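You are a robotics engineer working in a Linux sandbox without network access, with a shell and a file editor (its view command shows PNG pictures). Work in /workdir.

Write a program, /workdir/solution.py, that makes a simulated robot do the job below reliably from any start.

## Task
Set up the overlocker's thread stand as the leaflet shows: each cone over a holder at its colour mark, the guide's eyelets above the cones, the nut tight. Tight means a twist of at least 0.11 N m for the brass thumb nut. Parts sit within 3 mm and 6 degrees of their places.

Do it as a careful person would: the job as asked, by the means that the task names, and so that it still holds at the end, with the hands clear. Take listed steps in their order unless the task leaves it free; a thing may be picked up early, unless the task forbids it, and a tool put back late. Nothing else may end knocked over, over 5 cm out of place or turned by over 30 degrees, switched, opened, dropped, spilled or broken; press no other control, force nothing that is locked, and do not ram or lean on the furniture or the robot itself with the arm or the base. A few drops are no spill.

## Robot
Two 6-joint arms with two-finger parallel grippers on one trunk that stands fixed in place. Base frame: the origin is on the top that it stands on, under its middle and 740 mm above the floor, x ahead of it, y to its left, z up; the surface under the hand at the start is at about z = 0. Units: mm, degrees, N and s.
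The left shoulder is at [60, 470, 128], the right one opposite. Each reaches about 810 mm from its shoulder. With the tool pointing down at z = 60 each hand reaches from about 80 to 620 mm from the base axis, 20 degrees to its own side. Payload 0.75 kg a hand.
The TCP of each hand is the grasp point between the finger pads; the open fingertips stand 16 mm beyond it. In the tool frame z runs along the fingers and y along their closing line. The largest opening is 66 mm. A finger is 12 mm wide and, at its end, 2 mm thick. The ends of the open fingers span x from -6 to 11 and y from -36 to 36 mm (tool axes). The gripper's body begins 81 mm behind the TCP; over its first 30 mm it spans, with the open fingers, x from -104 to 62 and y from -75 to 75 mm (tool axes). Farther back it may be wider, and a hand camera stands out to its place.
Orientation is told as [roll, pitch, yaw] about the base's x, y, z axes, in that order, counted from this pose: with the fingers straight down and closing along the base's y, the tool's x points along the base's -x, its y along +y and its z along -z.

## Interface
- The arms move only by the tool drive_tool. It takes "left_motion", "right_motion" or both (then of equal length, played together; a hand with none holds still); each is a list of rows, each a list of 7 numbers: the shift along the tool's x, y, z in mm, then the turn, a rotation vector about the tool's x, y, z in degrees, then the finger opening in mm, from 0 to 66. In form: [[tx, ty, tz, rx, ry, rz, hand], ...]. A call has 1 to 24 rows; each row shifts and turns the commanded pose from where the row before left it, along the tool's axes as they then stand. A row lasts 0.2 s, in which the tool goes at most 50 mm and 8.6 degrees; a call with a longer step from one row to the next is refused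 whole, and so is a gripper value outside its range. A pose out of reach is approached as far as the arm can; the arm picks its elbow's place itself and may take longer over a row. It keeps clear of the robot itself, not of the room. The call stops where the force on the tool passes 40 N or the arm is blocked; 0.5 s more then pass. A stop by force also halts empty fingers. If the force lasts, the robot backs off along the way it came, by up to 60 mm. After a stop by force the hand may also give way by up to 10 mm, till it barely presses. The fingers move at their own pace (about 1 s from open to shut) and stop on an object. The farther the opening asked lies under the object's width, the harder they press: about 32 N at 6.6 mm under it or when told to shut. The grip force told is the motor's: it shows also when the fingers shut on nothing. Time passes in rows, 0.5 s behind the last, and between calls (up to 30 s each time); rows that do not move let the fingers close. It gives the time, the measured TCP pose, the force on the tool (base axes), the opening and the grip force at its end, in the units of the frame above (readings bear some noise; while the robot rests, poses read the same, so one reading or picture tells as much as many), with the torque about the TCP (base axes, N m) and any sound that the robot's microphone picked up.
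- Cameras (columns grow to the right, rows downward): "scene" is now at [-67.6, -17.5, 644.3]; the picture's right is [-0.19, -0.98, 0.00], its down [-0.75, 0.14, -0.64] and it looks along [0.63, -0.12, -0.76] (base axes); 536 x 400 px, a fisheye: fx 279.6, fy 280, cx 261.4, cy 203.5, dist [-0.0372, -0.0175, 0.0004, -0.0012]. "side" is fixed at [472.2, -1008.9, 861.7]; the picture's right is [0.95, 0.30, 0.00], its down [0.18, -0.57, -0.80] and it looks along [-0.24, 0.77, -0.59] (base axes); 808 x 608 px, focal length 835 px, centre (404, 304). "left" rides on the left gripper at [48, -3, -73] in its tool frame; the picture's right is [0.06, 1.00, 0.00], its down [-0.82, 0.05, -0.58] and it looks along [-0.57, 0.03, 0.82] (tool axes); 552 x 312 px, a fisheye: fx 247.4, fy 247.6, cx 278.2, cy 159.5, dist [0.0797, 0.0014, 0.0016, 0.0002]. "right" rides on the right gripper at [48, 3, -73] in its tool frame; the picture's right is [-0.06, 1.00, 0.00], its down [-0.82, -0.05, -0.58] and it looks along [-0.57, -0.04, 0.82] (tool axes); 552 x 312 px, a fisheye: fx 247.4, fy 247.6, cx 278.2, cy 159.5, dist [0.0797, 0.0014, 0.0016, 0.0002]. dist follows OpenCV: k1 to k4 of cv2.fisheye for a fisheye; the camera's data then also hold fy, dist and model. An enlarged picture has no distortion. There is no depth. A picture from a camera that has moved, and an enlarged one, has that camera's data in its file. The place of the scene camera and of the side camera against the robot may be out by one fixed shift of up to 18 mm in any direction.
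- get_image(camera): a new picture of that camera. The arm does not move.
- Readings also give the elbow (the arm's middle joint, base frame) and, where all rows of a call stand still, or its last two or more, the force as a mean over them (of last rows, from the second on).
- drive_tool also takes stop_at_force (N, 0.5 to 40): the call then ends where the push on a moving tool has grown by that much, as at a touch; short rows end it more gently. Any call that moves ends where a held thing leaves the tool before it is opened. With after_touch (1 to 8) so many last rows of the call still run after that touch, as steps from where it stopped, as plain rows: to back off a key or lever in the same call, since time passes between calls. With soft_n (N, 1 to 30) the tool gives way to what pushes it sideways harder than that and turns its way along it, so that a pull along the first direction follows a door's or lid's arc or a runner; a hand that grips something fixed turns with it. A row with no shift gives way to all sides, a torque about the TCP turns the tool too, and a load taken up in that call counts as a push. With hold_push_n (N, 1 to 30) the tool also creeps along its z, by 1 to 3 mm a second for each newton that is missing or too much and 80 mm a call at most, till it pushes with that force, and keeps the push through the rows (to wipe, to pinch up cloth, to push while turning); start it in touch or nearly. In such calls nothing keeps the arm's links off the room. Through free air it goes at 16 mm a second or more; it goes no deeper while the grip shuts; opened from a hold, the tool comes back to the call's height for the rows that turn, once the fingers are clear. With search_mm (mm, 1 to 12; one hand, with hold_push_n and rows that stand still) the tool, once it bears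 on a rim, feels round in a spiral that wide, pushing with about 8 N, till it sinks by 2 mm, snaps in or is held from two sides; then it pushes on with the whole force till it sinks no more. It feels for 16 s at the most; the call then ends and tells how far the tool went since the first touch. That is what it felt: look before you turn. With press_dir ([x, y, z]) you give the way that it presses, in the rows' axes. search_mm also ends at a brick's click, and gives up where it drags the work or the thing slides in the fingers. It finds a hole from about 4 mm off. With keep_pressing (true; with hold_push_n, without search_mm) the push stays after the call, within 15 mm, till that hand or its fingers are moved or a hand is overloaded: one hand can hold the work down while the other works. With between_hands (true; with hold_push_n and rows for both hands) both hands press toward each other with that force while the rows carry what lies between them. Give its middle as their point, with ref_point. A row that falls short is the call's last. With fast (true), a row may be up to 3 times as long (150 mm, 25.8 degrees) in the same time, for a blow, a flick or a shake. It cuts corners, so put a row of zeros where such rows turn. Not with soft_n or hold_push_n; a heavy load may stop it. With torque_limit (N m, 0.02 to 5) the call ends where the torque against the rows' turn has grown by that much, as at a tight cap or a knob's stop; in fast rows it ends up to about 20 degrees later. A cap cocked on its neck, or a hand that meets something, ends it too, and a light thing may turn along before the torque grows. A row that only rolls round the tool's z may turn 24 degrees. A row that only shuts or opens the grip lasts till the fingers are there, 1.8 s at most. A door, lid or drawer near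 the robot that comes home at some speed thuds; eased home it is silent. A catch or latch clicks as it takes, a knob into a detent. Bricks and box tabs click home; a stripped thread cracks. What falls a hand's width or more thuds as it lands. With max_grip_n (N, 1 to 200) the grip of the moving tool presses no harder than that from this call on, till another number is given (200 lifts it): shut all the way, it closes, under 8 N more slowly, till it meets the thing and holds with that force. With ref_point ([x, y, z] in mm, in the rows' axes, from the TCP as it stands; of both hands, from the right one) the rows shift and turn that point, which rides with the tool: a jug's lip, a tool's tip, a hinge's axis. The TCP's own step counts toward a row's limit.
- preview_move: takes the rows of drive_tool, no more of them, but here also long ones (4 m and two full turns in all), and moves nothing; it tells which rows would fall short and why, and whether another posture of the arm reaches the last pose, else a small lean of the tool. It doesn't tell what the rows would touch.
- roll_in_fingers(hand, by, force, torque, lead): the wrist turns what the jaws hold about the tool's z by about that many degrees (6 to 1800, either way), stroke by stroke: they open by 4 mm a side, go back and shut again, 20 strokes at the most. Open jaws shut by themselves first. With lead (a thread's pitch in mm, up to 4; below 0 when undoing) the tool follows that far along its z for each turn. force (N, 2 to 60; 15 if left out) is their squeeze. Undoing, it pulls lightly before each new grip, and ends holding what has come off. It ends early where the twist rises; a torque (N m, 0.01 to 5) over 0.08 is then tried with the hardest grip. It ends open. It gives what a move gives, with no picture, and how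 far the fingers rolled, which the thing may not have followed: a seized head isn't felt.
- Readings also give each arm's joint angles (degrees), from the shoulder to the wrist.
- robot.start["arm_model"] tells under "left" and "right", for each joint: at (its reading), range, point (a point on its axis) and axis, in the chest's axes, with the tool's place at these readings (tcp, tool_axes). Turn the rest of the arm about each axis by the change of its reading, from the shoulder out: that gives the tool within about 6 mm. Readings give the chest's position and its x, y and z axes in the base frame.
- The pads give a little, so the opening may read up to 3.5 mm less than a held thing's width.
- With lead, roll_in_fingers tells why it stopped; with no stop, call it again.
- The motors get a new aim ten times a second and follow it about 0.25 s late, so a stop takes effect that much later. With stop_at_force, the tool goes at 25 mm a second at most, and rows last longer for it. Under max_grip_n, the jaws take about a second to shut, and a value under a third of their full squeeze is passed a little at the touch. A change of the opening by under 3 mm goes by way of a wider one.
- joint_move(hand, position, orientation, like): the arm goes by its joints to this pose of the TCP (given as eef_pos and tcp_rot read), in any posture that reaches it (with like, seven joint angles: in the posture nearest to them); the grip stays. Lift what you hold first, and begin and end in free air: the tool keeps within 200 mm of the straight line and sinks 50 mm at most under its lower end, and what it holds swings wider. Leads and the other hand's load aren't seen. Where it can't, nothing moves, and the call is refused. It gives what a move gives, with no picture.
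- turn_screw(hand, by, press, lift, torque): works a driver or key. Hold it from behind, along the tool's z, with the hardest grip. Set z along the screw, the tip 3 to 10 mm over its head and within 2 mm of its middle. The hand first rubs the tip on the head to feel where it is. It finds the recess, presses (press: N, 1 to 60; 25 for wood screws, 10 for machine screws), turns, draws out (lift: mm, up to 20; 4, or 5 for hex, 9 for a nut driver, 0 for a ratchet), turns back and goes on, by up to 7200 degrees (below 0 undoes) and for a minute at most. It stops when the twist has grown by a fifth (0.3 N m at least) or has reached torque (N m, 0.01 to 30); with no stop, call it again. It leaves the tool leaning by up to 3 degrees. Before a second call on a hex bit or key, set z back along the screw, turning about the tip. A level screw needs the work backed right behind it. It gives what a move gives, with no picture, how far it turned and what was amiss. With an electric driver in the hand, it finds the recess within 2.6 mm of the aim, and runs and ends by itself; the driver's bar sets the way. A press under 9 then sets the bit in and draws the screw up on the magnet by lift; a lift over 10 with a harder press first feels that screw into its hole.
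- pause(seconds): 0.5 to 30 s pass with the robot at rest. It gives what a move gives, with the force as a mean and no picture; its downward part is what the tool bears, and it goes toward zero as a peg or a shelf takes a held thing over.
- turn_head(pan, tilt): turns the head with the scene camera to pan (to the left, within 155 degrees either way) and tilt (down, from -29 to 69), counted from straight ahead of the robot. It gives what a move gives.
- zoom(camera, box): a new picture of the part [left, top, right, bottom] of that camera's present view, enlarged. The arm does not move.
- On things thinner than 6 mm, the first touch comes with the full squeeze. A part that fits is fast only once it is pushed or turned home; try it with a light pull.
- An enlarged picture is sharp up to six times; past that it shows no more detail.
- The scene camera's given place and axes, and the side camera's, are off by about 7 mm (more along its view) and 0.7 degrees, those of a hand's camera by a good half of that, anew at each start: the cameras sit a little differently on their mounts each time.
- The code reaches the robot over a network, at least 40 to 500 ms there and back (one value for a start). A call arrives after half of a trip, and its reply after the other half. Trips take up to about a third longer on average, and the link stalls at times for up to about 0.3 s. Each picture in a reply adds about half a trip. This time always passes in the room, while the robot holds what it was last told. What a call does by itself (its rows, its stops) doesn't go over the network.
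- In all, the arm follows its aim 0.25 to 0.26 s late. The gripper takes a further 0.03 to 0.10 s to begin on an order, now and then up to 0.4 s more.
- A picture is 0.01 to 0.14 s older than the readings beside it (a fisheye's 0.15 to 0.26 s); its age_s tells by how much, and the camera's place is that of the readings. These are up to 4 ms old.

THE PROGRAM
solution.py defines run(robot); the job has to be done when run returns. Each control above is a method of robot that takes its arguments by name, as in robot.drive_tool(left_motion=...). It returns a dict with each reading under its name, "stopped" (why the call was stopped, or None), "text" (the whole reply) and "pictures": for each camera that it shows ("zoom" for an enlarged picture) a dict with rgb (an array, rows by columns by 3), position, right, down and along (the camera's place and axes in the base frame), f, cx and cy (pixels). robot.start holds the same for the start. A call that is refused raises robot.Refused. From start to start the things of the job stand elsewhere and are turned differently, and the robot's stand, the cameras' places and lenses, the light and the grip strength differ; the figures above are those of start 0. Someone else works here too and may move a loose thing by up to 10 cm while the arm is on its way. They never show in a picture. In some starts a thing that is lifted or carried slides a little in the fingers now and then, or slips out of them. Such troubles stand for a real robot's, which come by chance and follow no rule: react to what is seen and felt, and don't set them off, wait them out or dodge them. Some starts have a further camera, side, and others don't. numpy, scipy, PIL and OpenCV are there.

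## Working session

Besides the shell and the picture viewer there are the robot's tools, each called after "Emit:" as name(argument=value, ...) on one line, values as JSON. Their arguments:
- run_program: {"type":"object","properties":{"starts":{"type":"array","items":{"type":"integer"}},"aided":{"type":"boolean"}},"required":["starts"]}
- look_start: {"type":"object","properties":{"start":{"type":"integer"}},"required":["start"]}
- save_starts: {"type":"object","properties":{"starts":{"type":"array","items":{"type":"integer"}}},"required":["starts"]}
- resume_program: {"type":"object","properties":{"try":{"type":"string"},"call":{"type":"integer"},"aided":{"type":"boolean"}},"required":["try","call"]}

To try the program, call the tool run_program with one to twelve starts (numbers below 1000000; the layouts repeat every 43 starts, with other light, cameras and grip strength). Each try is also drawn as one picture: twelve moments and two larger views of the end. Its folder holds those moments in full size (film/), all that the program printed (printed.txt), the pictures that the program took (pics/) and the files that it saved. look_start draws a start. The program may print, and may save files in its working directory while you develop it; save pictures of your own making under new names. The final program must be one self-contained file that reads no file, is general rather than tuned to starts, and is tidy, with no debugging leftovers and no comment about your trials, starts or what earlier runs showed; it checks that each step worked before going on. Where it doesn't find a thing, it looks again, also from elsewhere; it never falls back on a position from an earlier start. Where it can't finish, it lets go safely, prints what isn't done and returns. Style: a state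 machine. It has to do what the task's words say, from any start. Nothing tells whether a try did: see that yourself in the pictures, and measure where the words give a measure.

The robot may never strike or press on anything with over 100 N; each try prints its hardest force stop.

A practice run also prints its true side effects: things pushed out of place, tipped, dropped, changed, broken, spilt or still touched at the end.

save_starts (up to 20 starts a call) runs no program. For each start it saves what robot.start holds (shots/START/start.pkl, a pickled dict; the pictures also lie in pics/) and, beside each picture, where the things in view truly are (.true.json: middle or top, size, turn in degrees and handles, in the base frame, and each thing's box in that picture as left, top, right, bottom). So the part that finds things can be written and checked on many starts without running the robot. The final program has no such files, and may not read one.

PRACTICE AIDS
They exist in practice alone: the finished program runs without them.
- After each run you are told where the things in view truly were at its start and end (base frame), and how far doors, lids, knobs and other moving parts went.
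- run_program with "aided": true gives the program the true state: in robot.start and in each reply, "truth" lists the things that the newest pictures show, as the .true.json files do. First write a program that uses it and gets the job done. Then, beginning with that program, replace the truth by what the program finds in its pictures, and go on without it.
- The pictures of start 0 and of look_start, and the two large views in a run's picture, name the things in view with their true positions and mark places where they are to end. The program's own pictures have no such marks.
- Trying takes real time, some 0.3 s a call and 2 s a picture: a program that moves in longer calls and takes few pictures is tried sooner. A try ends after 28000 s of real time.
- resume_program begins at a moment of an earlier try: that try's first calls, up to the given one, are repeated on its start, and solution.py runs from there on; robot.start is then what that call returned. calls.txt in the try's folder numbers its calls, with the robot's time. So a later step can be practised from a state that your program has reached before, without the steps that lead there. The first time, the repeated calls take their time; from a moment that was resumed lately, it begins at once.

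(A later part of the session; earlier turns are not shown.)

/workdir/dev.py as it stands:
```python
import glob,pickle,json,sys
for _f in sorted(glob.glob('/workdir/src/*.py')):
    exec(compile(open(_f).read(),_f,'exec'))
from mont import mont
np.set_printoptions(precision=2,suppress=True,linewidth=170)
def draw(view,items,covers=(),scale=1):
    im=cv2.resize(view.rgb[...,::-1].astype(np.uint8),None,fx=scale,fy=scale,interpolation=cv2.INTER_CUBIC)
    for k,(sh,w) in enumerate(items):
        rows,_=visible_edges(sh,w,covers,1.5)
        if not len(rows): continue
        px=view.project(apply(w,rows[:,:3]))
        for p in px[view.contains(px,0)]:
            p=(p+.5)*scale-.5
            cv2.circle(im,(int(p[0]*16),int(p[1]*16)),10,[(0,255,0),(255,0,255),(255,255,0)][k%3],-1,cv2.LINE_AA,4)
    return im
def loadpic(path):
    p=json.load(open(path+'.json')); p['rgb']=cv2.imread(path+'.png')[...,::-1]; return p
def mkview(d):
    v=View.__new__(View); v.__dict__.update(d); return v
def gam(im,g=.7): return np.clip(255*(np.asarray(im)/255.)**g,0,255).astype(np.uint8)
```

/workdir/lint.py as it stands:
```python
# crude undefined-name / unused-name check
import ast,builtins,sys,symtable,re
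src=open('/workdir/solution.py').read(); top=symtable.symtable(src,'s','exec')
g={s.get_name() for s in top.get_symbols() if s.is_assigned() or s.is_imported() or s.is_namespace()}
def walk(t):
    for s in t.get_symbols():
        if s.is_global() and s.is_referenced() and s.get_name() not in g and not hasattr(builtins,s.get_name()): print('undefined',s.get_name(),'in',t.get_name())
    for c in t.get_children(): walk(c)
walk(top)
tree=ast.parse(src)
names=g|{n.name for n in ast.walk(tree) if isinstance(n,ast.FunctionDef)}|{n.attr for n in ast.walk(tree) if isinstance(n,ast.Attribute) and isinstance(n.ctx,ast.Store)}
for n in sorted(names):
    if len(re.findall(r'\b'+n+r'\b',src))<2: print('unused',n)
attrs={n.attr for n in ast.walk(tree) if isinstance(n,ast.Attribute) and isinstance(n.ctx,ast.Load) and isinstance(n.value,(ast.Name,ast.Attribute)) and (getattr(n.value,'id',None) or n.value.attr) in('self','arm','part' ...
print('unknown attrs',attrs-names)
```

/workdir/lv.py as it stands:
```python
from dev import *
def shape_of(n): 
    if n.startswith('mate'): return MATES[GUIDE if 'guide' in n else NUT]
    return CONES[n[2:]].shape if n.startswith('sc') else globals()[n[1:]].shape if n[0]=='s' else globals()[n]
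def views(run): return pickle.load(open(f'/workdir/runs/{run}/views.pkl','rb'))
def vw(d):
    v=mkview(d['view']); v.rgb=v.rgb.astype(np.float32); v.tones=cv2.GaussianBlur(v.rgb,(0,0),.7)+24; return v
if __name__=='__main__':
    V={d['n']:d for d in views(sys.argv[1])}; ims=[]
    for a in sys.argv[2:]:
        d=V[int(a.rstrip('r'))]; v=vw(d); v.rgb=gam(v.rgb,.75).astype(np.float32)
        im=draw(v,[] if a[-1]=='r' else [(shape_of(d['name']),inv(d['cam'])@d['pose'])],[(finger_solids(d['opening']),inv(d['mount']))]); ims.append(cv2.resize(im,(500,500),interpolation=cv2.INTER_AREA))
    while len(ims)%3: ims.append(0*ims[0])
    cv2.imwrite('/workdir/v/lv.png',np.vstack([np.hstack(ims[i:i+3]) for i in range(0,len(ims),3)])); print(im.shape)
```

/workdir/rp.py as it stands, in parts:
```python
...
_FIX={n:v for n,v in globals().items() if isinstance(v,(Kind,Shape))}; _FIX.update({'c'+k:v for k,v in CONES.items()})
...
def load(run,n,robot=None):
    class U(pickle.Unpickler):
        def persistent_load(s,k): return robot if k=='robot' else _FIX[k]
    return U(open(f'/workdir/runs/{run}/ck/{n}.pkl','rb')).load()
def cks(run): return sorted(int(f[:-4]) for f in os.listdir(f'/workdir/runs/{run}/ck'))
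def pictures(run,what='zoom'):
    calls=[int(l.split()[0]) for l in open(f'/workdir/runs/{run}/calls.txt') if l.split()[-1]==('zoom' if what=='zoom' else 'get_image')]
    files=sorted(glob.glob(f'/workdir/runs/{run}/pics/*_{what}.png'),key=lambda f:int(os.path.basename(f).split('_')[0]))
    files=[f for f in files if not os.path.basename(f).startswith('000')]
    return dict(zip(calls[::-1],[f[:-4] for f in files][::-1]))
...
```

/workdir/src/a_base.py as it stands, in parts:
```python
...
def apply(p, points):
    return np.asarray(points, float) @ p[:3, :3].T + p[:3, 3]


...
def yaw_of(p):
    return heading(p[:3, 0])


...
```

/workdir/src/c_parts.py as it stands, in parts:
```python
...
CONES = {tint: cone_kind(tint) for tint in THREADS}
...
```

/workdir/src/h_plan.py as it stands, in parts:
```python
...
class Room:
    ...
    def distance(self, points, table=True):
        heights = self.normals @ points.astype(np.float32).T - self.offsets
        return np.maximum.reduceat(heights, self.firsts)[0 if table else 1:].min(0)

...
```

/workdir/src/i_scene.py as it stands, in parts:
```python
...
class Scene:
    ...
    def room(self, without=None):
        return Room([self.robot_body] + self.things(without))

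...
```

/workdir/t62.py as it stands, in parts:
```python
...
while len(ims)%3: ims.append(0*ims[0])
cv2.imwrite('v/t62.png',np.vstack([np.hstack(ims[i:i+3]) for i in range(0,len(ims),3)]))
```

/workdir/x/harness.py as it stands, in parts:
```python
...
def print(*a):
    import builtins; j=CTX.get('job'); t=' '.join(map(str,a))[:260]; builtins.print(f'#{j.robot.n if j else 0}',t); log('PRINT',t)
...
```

```bash
cd /workdir; for s in 48 57 51; do echo == $s; grep -E "PRINT|fallen|RELAY|DROP|search|Trace" runs/039_start$s/log.txt | cut -c1-130 | tail -38; done | head -150
```

```text
== 48
   left fallen#554 cteal 2 0.25 [578. 187.   1.] axis [-0.01  0.01  1.  ]
   left fallen#565 cteal 7 0.23 [556. 183.  -0.] axis [ 0.01 -0.    1.  ]
   left fallen#574 cteal 2 0.00
   left fallen#584 cteal 2 0.00
   left fallen#590 cteal 2 0.00
   right fallen#597 cteal 2 0.28 [433. -10.   6.] axis [-0.   -0.04  1.  ]
   left fallen#614 cteal 7 0.00
   right fallen#625 cteal 2 0.00
   right fallen#634 cteal 2 0.24 [497. -34.  36.] axis [0.02 0.01 1.  ]
   right fallen#638 cteal 2 0.00
#638 t987 r1725 search
   scene fallen#646 cteal 2 0.00
   right fallen#661 cteal 7 0.47 [489. -54.  97.] axis [ 0.67  0.61 -0.42]
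   left fallen#666 cteal 7 0.00
   left fallen#681 cteal 7 0.55 [294.  89.  46.] axis [-0.28 -0.63  0.72]
   scene fallen#689 cteal 2 0.34 [306.  26.  83.] axis [-0.87  0.5  -0.08]
   scene fallen#696 cteal 2 0.30 [270.  36.  21.] axis [ 0.01 -0.02  1.  ]
   scene fallen#703 cteal 2 0.34 [255.  49.  54.] axis [-0.06  0.01  1.  ]
   left fallen#711 cteal 2 0.30 [448.  75.  70.] axis [-1.    0.02 -0.08]
   left fallen#729 cteal 7 0.53 [303.  91.  50.] axis [-0.38 -0.62  0.69]
   left fallen#738 cteal 2 0.00
   left fallen#748 cteal 2 0.00
   left fallen#755 cteal 2 0.00
   right fallen#762 cteal 2 0.16 [416. -46.  42.] axis [-0.02 -0.01  1.  ]
   right fallen#772 cteal 2 0.00
   right fallen#781 cteal 2 0.41 [539.   6.   0.] axis [-0.01 -0.01  1.  ]
   right fallen#799 cteal 7 0.27 [503.  87. 126.] axis [ 0.42  0.52 -0.74]
   right fallen#803 cteal 2 0.00
DROP black cone share 0.62 [ 289. -229.  151.]
PRINT carry: the black cone is not in the fingers
   scene fallen#833 cteal 2 0.00
   scene fallen#842 cblack 2 0.99 [ 228. -330.   29.] axis [ 0.88 -0.46 -0.09]
#842 t1323 r2260 fetch cblack right lean 54 turn 0 from [ 228. -330.   29.] to [ 170. -275.    0.] RELAY axis [ 0.88 -0.46 -0.09] 
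   scene fallen#874 cteal 2 0.00
   scene fallen#935 cteal 2 0.35 [563.   9.   1.] axis [-0.02 -0.    1.  ]
   scene fallen#987 cteal 2 0.32 [554.   2.  12.] axis [0.01 0.02 1.  ]
PRINT Not done: no teal cone in its seat; no lower mast in its seat; no upper mast in its seat; no guide in its seat; no nut in it
PRINT end t1571 calls 987 seated 7 troubles {'carry': 3, 'check': 2}
== 57
   scene fallen#373 cteal 2 0.00
   right fallen#386 cteal 7 0.00
   scene fallen#394 cteal 2 0.55 [298.  38.  47.] axis [ 0.49 -0.86 -0.1 ]
   scene fallen#401 cteal 2 0.40 [555.  16.  37.] axis [-0.03  0.01  1.  ]
   left fallen#416 cteal 7 0.46 [517.  60.  98.] axis [ 0.8  -0.44 -0.42]
   scene fallen#424 cteal 2 0.00
   left fallen#430 cteal 2 0.00
   left fallen#441 cteal 2 0.00
   left fallen#449 cteal 2 0.41 [583.  21.  -0.] axis [-0.01  0.01  1.  ]
   left fallen#457 cteal 2 0.00
   right fallen#465 cteal 2 0.35 [ 533. -172.   43.] axis [-0.05 -0.02  1.  ]
   right fallen#471 cteal 7 0.00
   right fallen#481 cteal 2 0.00
   right fallen#489 cteal 2 0.00
   right fallen#495 cteal 2 0.00
#495 t770 r1249 search
   scene fallen#503 cteal 2 0.31 [293.  10.  55.] axis [-0.   -0.03  1.  ]
   left fallen#518 cteal 7 0.44 [298.  37.  45.] axis [-0.31 -0.69  0.65]
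   right fallen#529 cteal 7 0.47 [ 544. -134.   15.] axis [ 0.85 -0.12  0.51]
   right fallen#539 cteal 7 0.00
   scene fallen#547 cteal 2 0.54 [292.  41.  53.] axis [ 0.53 -0.84 -0.14]
   scene fallen#554 cteal 2 0.44 [560.  16.  36.] axis [0.04 0.02 1.  ]
   scene fallen#561 cteal 2 0.00
   left fallen#567 cteal 2 0.00
   left fallen#578 cteal 2 0.00
   left fallen#587 cteal 2 0.32 [576.  22.   2.] axis [-0.01  0.01  1.  ]
   left fallen#594 cteal 2 0.00
   right fallen#602 cteal 2 0.32 [ 510. -167.   70.] axis [ 0.85  0.52 -0.1 ]
   right fallen#612 cteal 2 0.00
   right fallen#620 cteal 2 0.00
   right fallen#626 cteal 2 0.00
DROP black cone share 0.26 [ 102. -312.   84.]
PRINT carry: the black cone is not in the fingers
   scene fallen#657 cteal 2 0.00
   scene fallen#739 cteal 2 0.35 [267.   8.  23.] axis [0.02 0.03 1.  ]
   scene fallen#785 cteal 2 0.30 [354.  31.  33.] axis [-0.98  0.14 -0.12]
PRINT Not done: no teal cone in its seat; no lower mast in its seat; no upper mast in its seat; no guide in its seat; no nut in it
PRINT end t1185 calls 785 seated 7 troubles {'carry': 3, 'check': 1}
== 51
   scene fallen#727 cblack 2 0.93 [ 169. -359.   26.] axis [-0.91  0.41 -0.09]
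   left fallen#740 cblack 2 0.00
   left fallen#753 cblack 2 0.00
   left fallen#766 cblack 2 0.00
   left fallen#779 cblack 2 0.00
   right fallen#793 cblack 2 0.00
   right fallen#806 cblack 2 0.63 [ 157. -368.   14.] axis [-0.87  0.5   0.01]
   right fallen#819 cblack 2 0.00
   right fallen#832 cblack 2 0.00
#832 t1121 r1857 search
   scene fallen#844 cblack 2 0.91 [ 167. -360.   29.] axis [-0.91  0.41 -0.09]
   left fallen#849 cblack 7 0.00
   scene fallen#862 cblack 2 0.87 [ 166. -367.   29.] axis [-0.9   0.42 -0.07]
   scene fallen#873 cblack 2 0.91 [ 171. -354.   29.] axis [-0.91  0.42 -0.09]
   scene fallen#883 cblack 2 0.94 [ 170. -359.   25.] axis [-0.91  0.42 -0.09]
PRINT choose: no black cone is within reach
   scene fallen#897 cblack 2 0.91 [ 167. -360.   29.] axis [-0.9   0.42 -0.09]
#897 t1203 r2007 search
   scene fallen#908 cblack 2 0.91 [ 167. -360.   29.] axis [-0.9   0.42 -0.09]
   right fallen#916 cblack 7 1.00 [ 170. -359.   30.] axis [-0.91  0.41 -0.08]
PRINT choose: no black cone is within reach
   scene fallen#933 cblack 2 0.90 [ 167. -360.   29.] axis [-0.91  0.42 -0.09]
#933 t1258 r2082 search
   scene fallen#944 cblack 2 0.91 [ 167. -360.   29.] axis [-0.91  0.41 -0.09]
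   right fallen#962 cblack 7 0.56 [ 162. -366.   59.] axis [-0.78  0.49 -0.4 ]
   scene fallen#974 cblack 2 0.89 [ 166. -367.   29.] axis [-0.9   0.43 -0.07]
   scene fallen#985 cblack 2 0.91 [ 171. -354.   29.] axis [-0.91  0.41 -0.09]
   scene fallen#995 cblack 2 0.95 [ 169. -359.   26.] axis [-0.91  0.42 -0.09]
   left fallen#1008 cblack 2 0.00
   left fallen#1021 cblack 2 0.00
   left fallen#1034 cblack 2 0.00
   left fallen#1047 cblack 2 0.00
   right fallen#1061 cblack 2 0.00
   right fallen#1074 cblack 2 0.71 [ 158. -369.   18.] axis [-0.86  0.51 -0.03]
   right fallen#1087 cblack 2 0.95 [ 168. -361.   29.] axis [-0.9   0.42 -0.08]
   right fallen#1100 cblack 2 0.00
PRINT Not done: no black cone in its seat; no lower mast in its seat; no upper mast in its seat; no guide in its seat; no nut in i
PRINT end t1479 calls 1101 seated 7 troubles {'carry': 2, 'choose': 6}
```

```bash
cd /workdir && for s in 50 62; do echo == $s; grep -E "PRINT|fallen|RELAY|DROP|search|Trace|!!" runs/039_start$s/log.txt | cut -c1-230 | tail -38; done | head -70
```

```text
== 50
PRINT check: the teal cone is not where it was put
   scene fallen#334 cteal 2 0.63 [79. 70. 23.] axis [-0.13 -0.99 -0.08]
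#334 t584 r718 search
   scene fallen#342 cteal 2 0.98 [79. 75. 29.] axis [-0.13 -0.99 -0.08]
#342 t600 r749 fetch cteal left lean 144 turn 345 from [79. 75. 29.] to [ 27. 209.  30.] RELAY axis [-0.13 -0.99 -0.08] -> [ 0.78 -0.61 -0.09] pinch [ 0.  0. 30.]
   !! 348 drive_tool None ["left hand out of reach, approached as far as the arm can: row 8 (row 8: the arm would meet the robot's body; short by 4.0 mm and 0.0 degrees)"]
PRINT fetch: the left arm falls short
#358 t638 r778 fetch cteal left lean 144 turn 345 from [79. 73. 28.] to [ 27. 209.  30.] RELAY axis [-0.13 -0.99 -0.08] -> [ 0.78 -0.61 -0.09] pinch [ 0.  0. 30.]
   !! 364 drive_tool None ["left hand out of reach, approached as far as the arm can: row 8 (row 8: the arm would meet the robot's body; short by 4.0 mm and 0.0 degrees)"]
PRINT fetch: the left arm falls short
#374 t671 r806 fetch cteal left lean 135 turn 30 from [80. 73. 28.] to [ 27. 209.  30.] RELAY axis [-0.12 -0.99 -0.08] -> [ 0.78 -0.61 -0.09] pinch [ 0.  0. 30.]
   !! 380 drive_tool None ["left hand out of reach, approached as far as the arm can: row 7 (row 7: the arm would meet the robot's body; short by 10.0 mm and 0.0 degrees)"]
PRINT fetch: the left arm falls short
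#390 t703 r835 fetch cteal left lean 135 turn 30 from [80. 75. 28.] to [ 27. 209.  30.] RELAY axis [-0.12 -0.99 -0.08] -> [ 0.78 -0.61 -0.09] pinch [ 0.  0. 30.]
   !! 396 drive_tool None ["left hand out of reach, approached as far as the arm can: row 7 (row 7: the arm would meet the robot's body; short by 7.0 mm and 0.0 degrees)"]
PRINT fetch: the left arm falls short
#406 t735 r863 fetch cteal left lean 126 turn 345 from [80. 74. 28.] to [111. 179.  30.] RELAY axis [-0.12 -0.99 -0.08] -> [ 0.17 -0.98 -0.09] pinch [ 0.  0. 30.]
   !! 412 drive_tool None ["left hand out of reach, approached as far as the arm can: row 8 (row 8: the arm would meet the robot's body; short by 5.0 mm and 0.0 degrees)"]
PRINT fetch: the left arm falls short
#422 t767 r896 fetch cteal left lean 126 turn 345 from [79. 75. 28.] to [111. 179.  30.] RELAY axis [-0.13 -0.99 -0.09] -> [ 0.17 -0.98 -0.09] pinch [ 0.  0. 30.]
   !! 452 drive_tool None ["left hand out of reach, approached as far as the arm can: row 3 (row 3: the arm can't take that pose from this posture; short by 4.0 mm and 3.0 degrees)"]
PRINT carry: the left arm falls short
#472 t854 r1003 fetch cteal left lean 54 turn 345 from [210. 303.  30.] to [245. 325.   0.] RELAY axis [-0.27 -0.96 -0.09] -> [0. 0. 1.] pinch [ 0.  0. 84.]
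#479 t874 r1035 fetch cteal left lean 54 turn 0 from [218. 325.  27.] to [170. 275.   0.] RELAY axis [-0.18 -0.98 -0.09] -> [0. 0. 1.] pinch [ 0.  0. 57.]
DROP black cone share 0.41 [ 100. -233.  105.]
   !! 562 drive_tool None ['heard: thud']
PRINT carry: the black cone is not in the fingers
   scene fallen#584 cblack 2 1.00 [  90. -248.   27.] axis [-0.49 -0.87 -0.09]
#584 t1055 r1274 fetch cblack right lean 108 turn 15 from [  90. -248.   27.] to [  86. -304.   30.] RELAY axis [-0.49 -0.87 -0.09] -> [ 0.16  0.98 -0.09] pinch [ 0.  0. 30.]
#612 t1124 r1351 fetch cblack right lean 54 turn 15 from [  86. -304.   30.] to [ 120. -250.    0.] RELAY axis [ 0.16  0.98 -0.09] -> [0. 0. 1.] pinch [ 0.  0. 84.]
#616 t1141 r1375 fetch cblack right lean 54 turn 15 from [  94. -305.   30.] to [ 145. -250.    0.] RELAY axis [ 0.16  0.98 -0.09] -> [0. 0. 1.] pinch [ 0.  0. 84.]
DROP red cone share 0.77 [ 342. -100.  105.]
   !! 697 drive_tool None ['heard: thud']
PRINT carry: the red cone is not in the fingers
PRINT check: the red cone is not where it was put
   scene fallen#725 cred 2 0.97 [ 354. -139.   28.] axis [ 0.02 -1.   -0.09]
#725 t1328 r1614 fetch cred right lean -45 turn 180 from [ 354. -139.   28.] to [ 320. -200.    0.] RELAY axis [ 0.02 -1.   -0.09] -> [0. 0. 1.] pinch [ 0.  0. 30.]
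PRINT end t1471 calls 796 seated 8 troubles {'fetch': 6, 'carry': 5, 'check': 2}
== 62
DROP yellow cone share 0.83 [336.  43. 150.]
   !! 208 drive_tool None ['heard: thud']
PRINT carry: the yellow cone is not in the fingers
   !! 216 drive_tool stopped in row 4 (right hand): the force on the tool passed its limit at 40 N (the readings are from after the stop); the commanded pose is now the measured one []
   scene fallen#230 cyellow 2 1.00 [179. -66.  26.] axis [-0.41  0.91 -0.08]
#230 t346 r489 fetch cyellow left lean 63 turn 0 from [179. -66.  26.] to [120. -25.   0.] RELAY axis [-0.41  0.91 -0.08] -> [0. 0. 1.] pinch [ 0.  0. 30.]
DROP teal cone share 0.10 [ 151. -114.   26.]
PRINT carry: the teal cone is not in the fingers
   scene fallen#331 cteal 2 0.99 [152. -89.  28.] axis [ 0.4   0.91 -0.08]
#331 t519 r728 fetch cteal left lean -45 turn 180 from [152. -89.  28.] to [ 95. 175.   0.] RELAY axis [ 0.4   0.91 -0.08] -> [0. 0. 1.] pinch [ 0.  0. 30.]
DROP black cone share 0.97 [289. -10. 107.]
PRINT carry: the black cone is not in the fingers
PRINT check: the black cone is not where it was put
   scene fallen#434 cblack 2 0.38 [-113.  372.   -6.] axis [0.02 0.08 1.  ]
#434 t685 r956 search
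   scene fallen#445 cblack 2 0.50 [415.  -3.  34.] axis [ 0.89  0.45 -0.1 ]
   left fallen#463 cblack 7 0.00
   left fallen#482 cblack 7 0.00
   left fallen#500 cblack 7 0.00
   scene fallen#512 cblack 2 0.98 [430.  29.  35.] axis [-0.06 -0.99 -0.08]
#512 t801 r1247 fetch cblack right lean -45 turn 180 from [430.  29.  35.] to [ 245. -175.    0.] RELAY axis [-0.06 -0.99 -0.08] -> [0. 0. 1.] pinch [ 0.  0. 57.]
PRINT end t979 calls 613 seated 8 troubles {'carry': 3, 'check': 1}
```

```bash
cd /workdir && cat > t63.py <<'E'
from rp import *
ims=[]
for run,ns in (('039_start48',(670,681,720)),('039_start57',(507,518,394)),('039_start51',(910,844,848))):
    P=pictures(run)
    for n in ns:
        n=min(P,key=lambda k:abs(k-n)); im=cv2.resize(cv2.imread(P[n]+'.png'),(400,400)); cv2.putText(im,f'{run} {n}',(5,15),0,.5,(255,255,255)); ims.append(im)
cv2.imwrite('v/t62.png',np.vstack([np.hstack(ims[i:i+3]) for i in range(0,len(ims),3)]))
E
python3 t63.py; grep -n -B12 -A8 "passed its limit" runs/039_start62/log.txt | cut -c1-170
```

```text
151-#196 t303 r418 fetch cyellow right lean 40 turn 68 from [ 301. -359.    0.] to [294. 161.  16.] 
152-   move#198 r 3 [ 265. -376.  136.] err [ 0.2 -0.5  1.3] slack 416 g 66.1
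153-   find#200 scyellow 1.00 n234 [-0.48 -0.63 -1.02 -0.33 -0.    1.18]
154-   move#201 r 2 [ 297. -361.  100.] err [ 1.  -1.4  0.2] slack 425 g 66.1
155-   creep True calls 2 [ 2.12 -0.83  8.19] -> [ 0.63 -0.23  1.6 ]
156-   lower 1.6 [ 296.6 -360.9   91.8] F [-3.7 -1.3  0.7] g 66.1
157-   move#206 r 1 [ 297. -362.  124.] err [-0.9  0.9 -1.1] slack 404 g 44.8
158-#206 t320 r434 carry
159-DROP yellow cone share 0.83 [336.  43. 150.]
160-   !! 208 drive_tool None ['heard: thud']
161-PRINT carry: the yellow cone is not in the fingers
162-#210 t332 r449 recover
163:   !! 216 drive_tool stopped in row 4 (right hand): the force on the tool passed its limit at 40 N (the readings are from after the stop); the commanded pose is now t
164-#216 t339 r455 survey
165-   move#218 r 3 [ 295. -520.  250.] err [ 0.1 -0.1 -3.9] slack 209 g 16.0
166-#220 t346 r462 take_stock
167-   scene finds#227 cyellow []
168-   scene fallen#230 cyellow 2 1.00 [179. -66.  26.] axis [-0.41  0.91 -0.08]
169-#230 t346 r486 choose
170-#230 t346 r489 fetch cyellow left lean 63 turn 0 from [179. -66.  26.] to [120. -25.   0.] RELAY axis [-0.41  0.91 -0.08] -> [0. 0. 1.] pinch [ 0.  0. 30.]
171-   move#233 l 3 [148.  -0.  87.] err [-0.8  0.2  0.9] slack 210 g 65.5
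```

View /workdir/v/t62.png

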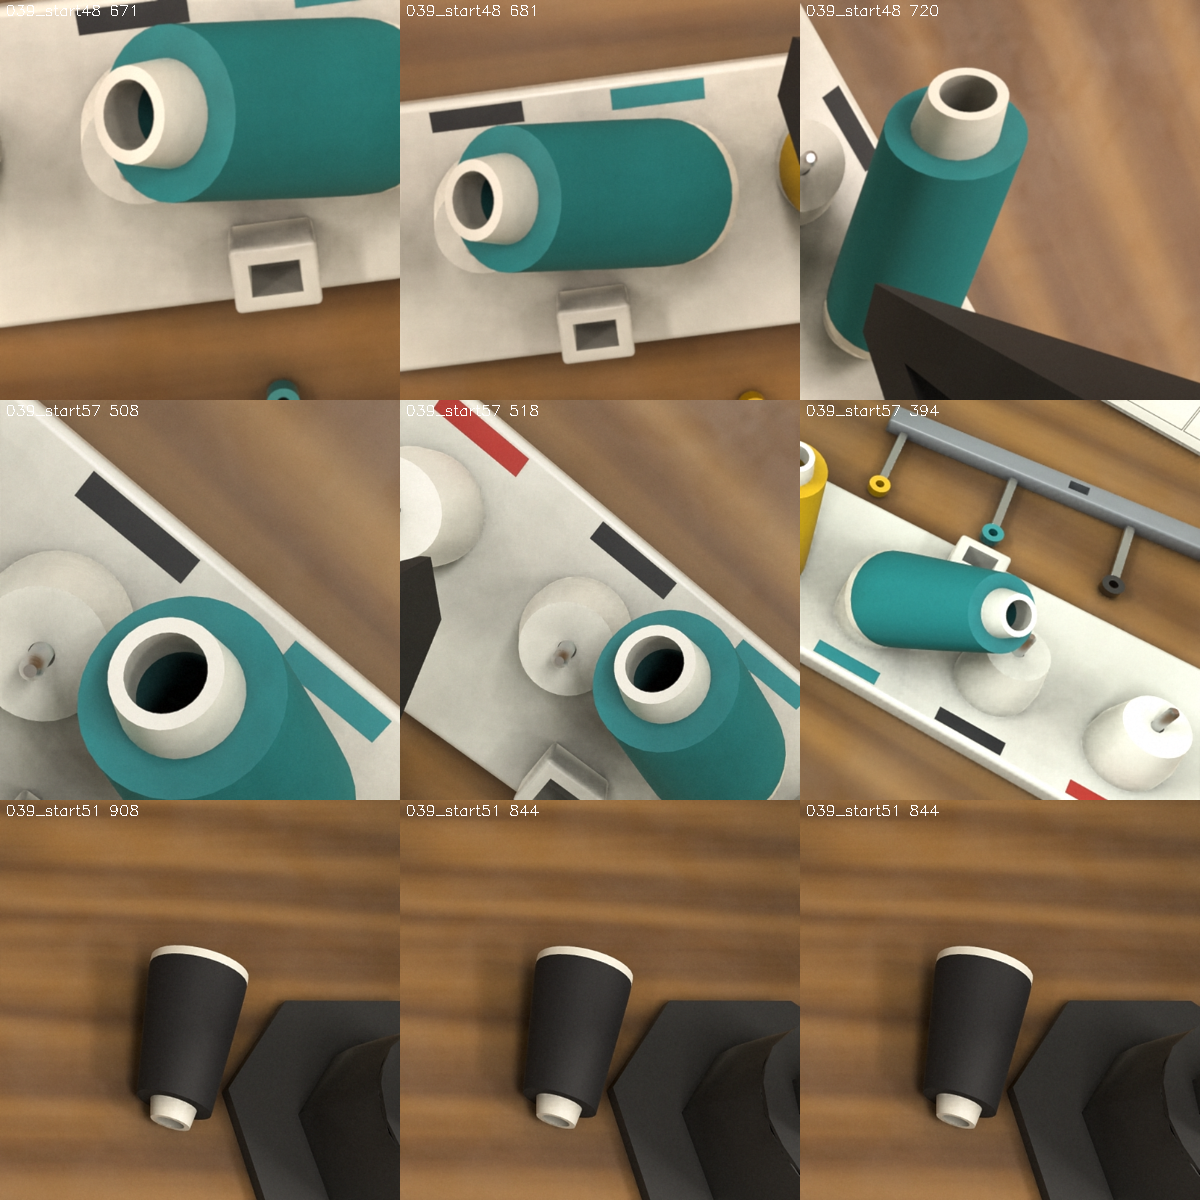

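```bash
cd /workdir && cat > t64.py <<'E'
from rp import *
from lv import views,shape_of
from rp import _FIX
for run,lo,hi in (('039_start48',667,681),('039_start48',712,729),('039_start57',504,518),('039_start57',374,386)):
    ck=max(c for c in cks(run) if c<=lo); job,_=load(run,ck); room=job.scene.room(); kind=CONES['teal']
    for d in views(run):
        if 'eye' in d and lo<d['n']<=hi:
            f=_FIX[d['name'][1:]]; p=d['pose']@f.rest
            print(run,d['n'],d['name'],round(d['support'],2),d['guess'][:3,3].round(),round(yaw_of(d['guess'])),p[:3,3].round(),p[:3,2],round(float(room.distance(apply(p,kind.outline)).min()),1))
E
python3 t64.py
```

```text
039_start48 671 scteal_lying0 0.17 [305.  30.  16.] -14 [300.  43.  13.] [0.04 0.04 1.  ] -13.4
039_start48 672 scteal_lying0 0.12 [310.  90.  16.] 22 [310. 104.  18.] [-0.02 -0.01  1.  ] -7.8
039_start48 673 scteal_lying1 0.44 [305.  30.  16.] -70 [297. 101.  93.] [ 0.14 -0.99 -0.1 ] 0.2
039_start48 674 scteal_lying1 0.27 [325. 100.  16.] 40 [323. 126.  83.] [-0.89 -0.46 -0.08] -7.8
039_start48 675 scteal_lying2 0.59 [285.  60.  16.] -80 [268.  19.  90.] [-0.1   0.96  0.24] 8.9
039_start48 676 scteal_lying2 0.22 [315.  10.  16.] -50 [305. -21.  84.] [-0.53  0.79  0.29] 2.5
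039_start48 677 scteal_lying3 0.47 [280.  80.  16.] 90 [281.   4.  68.] [ 0.07  0.92 -0.38] -11.8
039_start48 678 scteal_lying3 0.27 [295.  35.  16.] -50 [268. 112.  83.] [ 0.45 -0.77 -0.46] -3.1
039_start48 679 scteal_lying4 0.25 [285.  45.  16.] 130 [264.  77.  78.] [ 0.52 -0.62  0.59] 1.1
039_start48 680 scteal_lying4 0.56 [270.  90.  16.] 80 [294.  89.  46.] [-0.28 -0.63  0.72] -5.3
039_start48 681 scteal_lying6 0.57 [280.  70.  16.] 80 [267.  52. 103.] [ 0.01  0.68 -0.73] -5.6
039_start48 716 scteal_lying0 0.26 [250.  65.   0.] 152 [255.  36.  -2.] [-0.03  0.    1.  ] -5.3
039_start48 717 scteal_lying0 0.23 [255.  20.  16.] 175 [264.  36.  13.] [-0. -0.  1.] -3.3
039_start48 718 scteal_lying1 0.3 [250.  85.   0.] 70 [298. 111.  72.] [-0.52 -0.85 -0.09] -0.6
039_start48 719 scteal_lying1 0.28 [250.  40.  16.] -100 [276. 118.  52.] [-0.37 -0.92 -0.16] -9.7
039_start48 720 scteal_lying2 0.46 [250.  80.   0.] 20 [223.  36.  34.] [0.86 0.45 0.25] -8.6
039_start48 721 scteal_lying2 0.29 [255.  35.  16.] -70 [292.   6.  48.] [-0.34  0.91  0.23] -8.5
039_start48 722 scteal_lying3 0.44 [250.  85.   0.] 70 [243.  30.  71.] [ 0.49  0.77 -0.42] -13.7
039_start48 723 scteal_lying3 0.31 [250.  40.  16.] -100 [275.  10. 112.] [ 0.34  0.84 -0.42] -4.5
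039_start48 724 scteal_lying4 0.64 [245.  70.   0.] -110 [303.  91.  50.] [-0.38 -0.62  0.69] -11.0
039_start48 725 scteal_lying4 0.32 [260.  25.  16.] -60 [258.  71.  38.] [ 0.43 -0.65  0.62] -10.1
039_start48 726 scteal_lying5 0.48 [250.  45.   0.] 80 [260.  78.  18.] [-0.05 -0.47  0.88] -12.6
039_start48 727 scteal_lying5 0.17 [275.  85.  16.] -60 [294.  83.  67.] [ 0.16 -0.42  0.89] 8.6
039_start48 728 scteal_lying6 0.47 [255.  75.  16.] 90 [267.  28. 106.] [ 0.09  0.66 -0.74] -14.8
039_start48 729 scteal_lying6 0.38 [260.  25.  16.] -90 [252.  17. 105.] [ 0.14  0.69 -0.71] -12.3
039_start57 508 scteal_lying0 0.4 [260. -20.  16.] 51 [281. -21.  16.] [0.   0.02 1.  ] -15.9
039_start57 509 scteal_lying0 0.21 [390.  -5.   0.] 15 [373.  12.  39.] [0.   0.02 1.  ] 0.9
039_start57 510 scteal_lying1 0.65 [265.  -5.  16.] -100 [278.  68.  91.] [-0.08 -0.99 -0.11] 9.0
039_start57 511 scteal_lying1 0.4 [320. -15.  16.] -60 [294.  17.  44.] [ 0.59 -0.8  -0.07] -16.7
039_start57 512 scteal_lying2 0.34 [310.  60.  16.] 60 [314.  81.  84.] [-0.39 -0.88  0.27] -0.1
039_start57 513 scteal_lying3 0.42 [305. -15.  16.] -90 [282. -42.  76.] [-0.06  0.91 -0.42] -18.8
039_start57 514 scteal_lying3 0.36 [390.  -5.   0.] 20 [403.  23.  60.] [-0.86 -0.31 -0.41] -7.8
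039_start57 515 scteal_lying4 0.44 [295. -30.  16.] -120 [298.  37.  45.] [-0.31 -0.69  0.65] -1.8
039_start57 516 scteal_lying5 0.34 [280.  10.  16.] -10 [321.  -3.  26.] [-0.46 -0.02  0.89] -9.4
039_start57 517 scteal_lying5 0.43 [305.  50.  16.] 70 [281.  66.  27.] [-0.13 -0.47  0.87] -10.2
039_start57 518 scteal_lying6 0.36 [270. -25.  16.] 120 [295. -35. 102.] [-0.24  0.63 -0.74] -12.6
039_start57 378 scteal_lying0 0.37 [260.  15.  16.] 84 [281.  -9.   8.] [0.01 0.04 1.  ] -8.0
039_start57 379 scteal_lying0 0.23 [375. -30.  16.] 38 [383. -55.  56.] [-0.    0.01  1.  ] 17.8
039_start57 380 scteal_lying1 0.5 [285.  15.  16.] 10 [201.   5.  89.] [ 1.    0.01 -0.08] 9.4
039_start57 381 scteal_lying1 0.29 [405. -10.   0.] 20 [434.  19.  70.] [-0.9  -0.43 -0.09] 5.9
039_start57 382 scteal_lying2 0.25 [395. -20.   0.] 0 [345. -10.  70.] [ 0.97 -0.07  0.23] 3.3
039_start57 383 scteal_lying3 0.62 [265.   5.  16.] -180 [220. -12. 119.] [ 0.83  0.24 -0.49] 2.2
039_start57 384 scteal_lying3 0.26 [395. -10.   0.] 40 [428.  19.  95.] [-0.81 -0.41 -0.43] -0.5
039_start57 385 scteal_lying5 0.48 [270.  35.  16.] -60 [280.   5.  72.] [-0.12  0.52  0.84] 1.5
039_start57 386 scteal_lying5 0.49 [320.  35.  16.] 50 [303.  41.  31.] [-0.28 -0.35  0.89] -0.8
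```

```bash
cd /workdir && ls && wc -l src/*.py && cat build.sh && awk 'length>105' src/*.py | head && python3 lint.py | tail -20
```

```text
P1.pkl
PF.pkl
PF2.pkl
S.pkl
al.py
build.sh
bundle.py
dev.py
ed.py
lint.py
lv.py
mont.py
pics
resume.txt
rough.py
rp.py
runs
shots
solution.py
src
src_old1
src_old2
src_old3
src_old4
src_old5
start0
t1.py
t10.py
t11.py
t12.py
t13.py
t2.py
t20.py
t21.py
t22.py
t23.py
t24.py
t3.py
t30.py
t31.py
t32.py
t33.py
t4.py
t40.py
t41.py
t42.py
t5.py
t50.py
t51.py
t6.py
t60.py
t61.py
t62.py
t63.py
t64.py
t7.py
t8.py
t9.py
truth.py
v
x
xlib.py
   112 src/a_base.py
   342 src/b_vision.py
   264 src/c_parts.py
    90 src/d_chain.py
   296 src/e_arm.py
   211 src/f_head.py
    73 src/g_hand.py
   312 src/h_plan.py
   164 src/i_scene.py
   548 src/j_job.py
  2412 total
#!/bin/bash
# build.sh [experiment.py]: concatenates the sources (and an experiment that overrides run)
cd /workdir; cat src/*.py $@ > solution.py; python3 -c "import ast;ast.parse(open('solution.py').read())"
        self.view = zoom_on(arm.robot, arm.hand, arm.lens, seen[seen[:, 2] >= min(10, seen[:, 2].max())], least)
unused __getattr__
unused persistent_id
unused persistent_load
unknown attrs set()
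```

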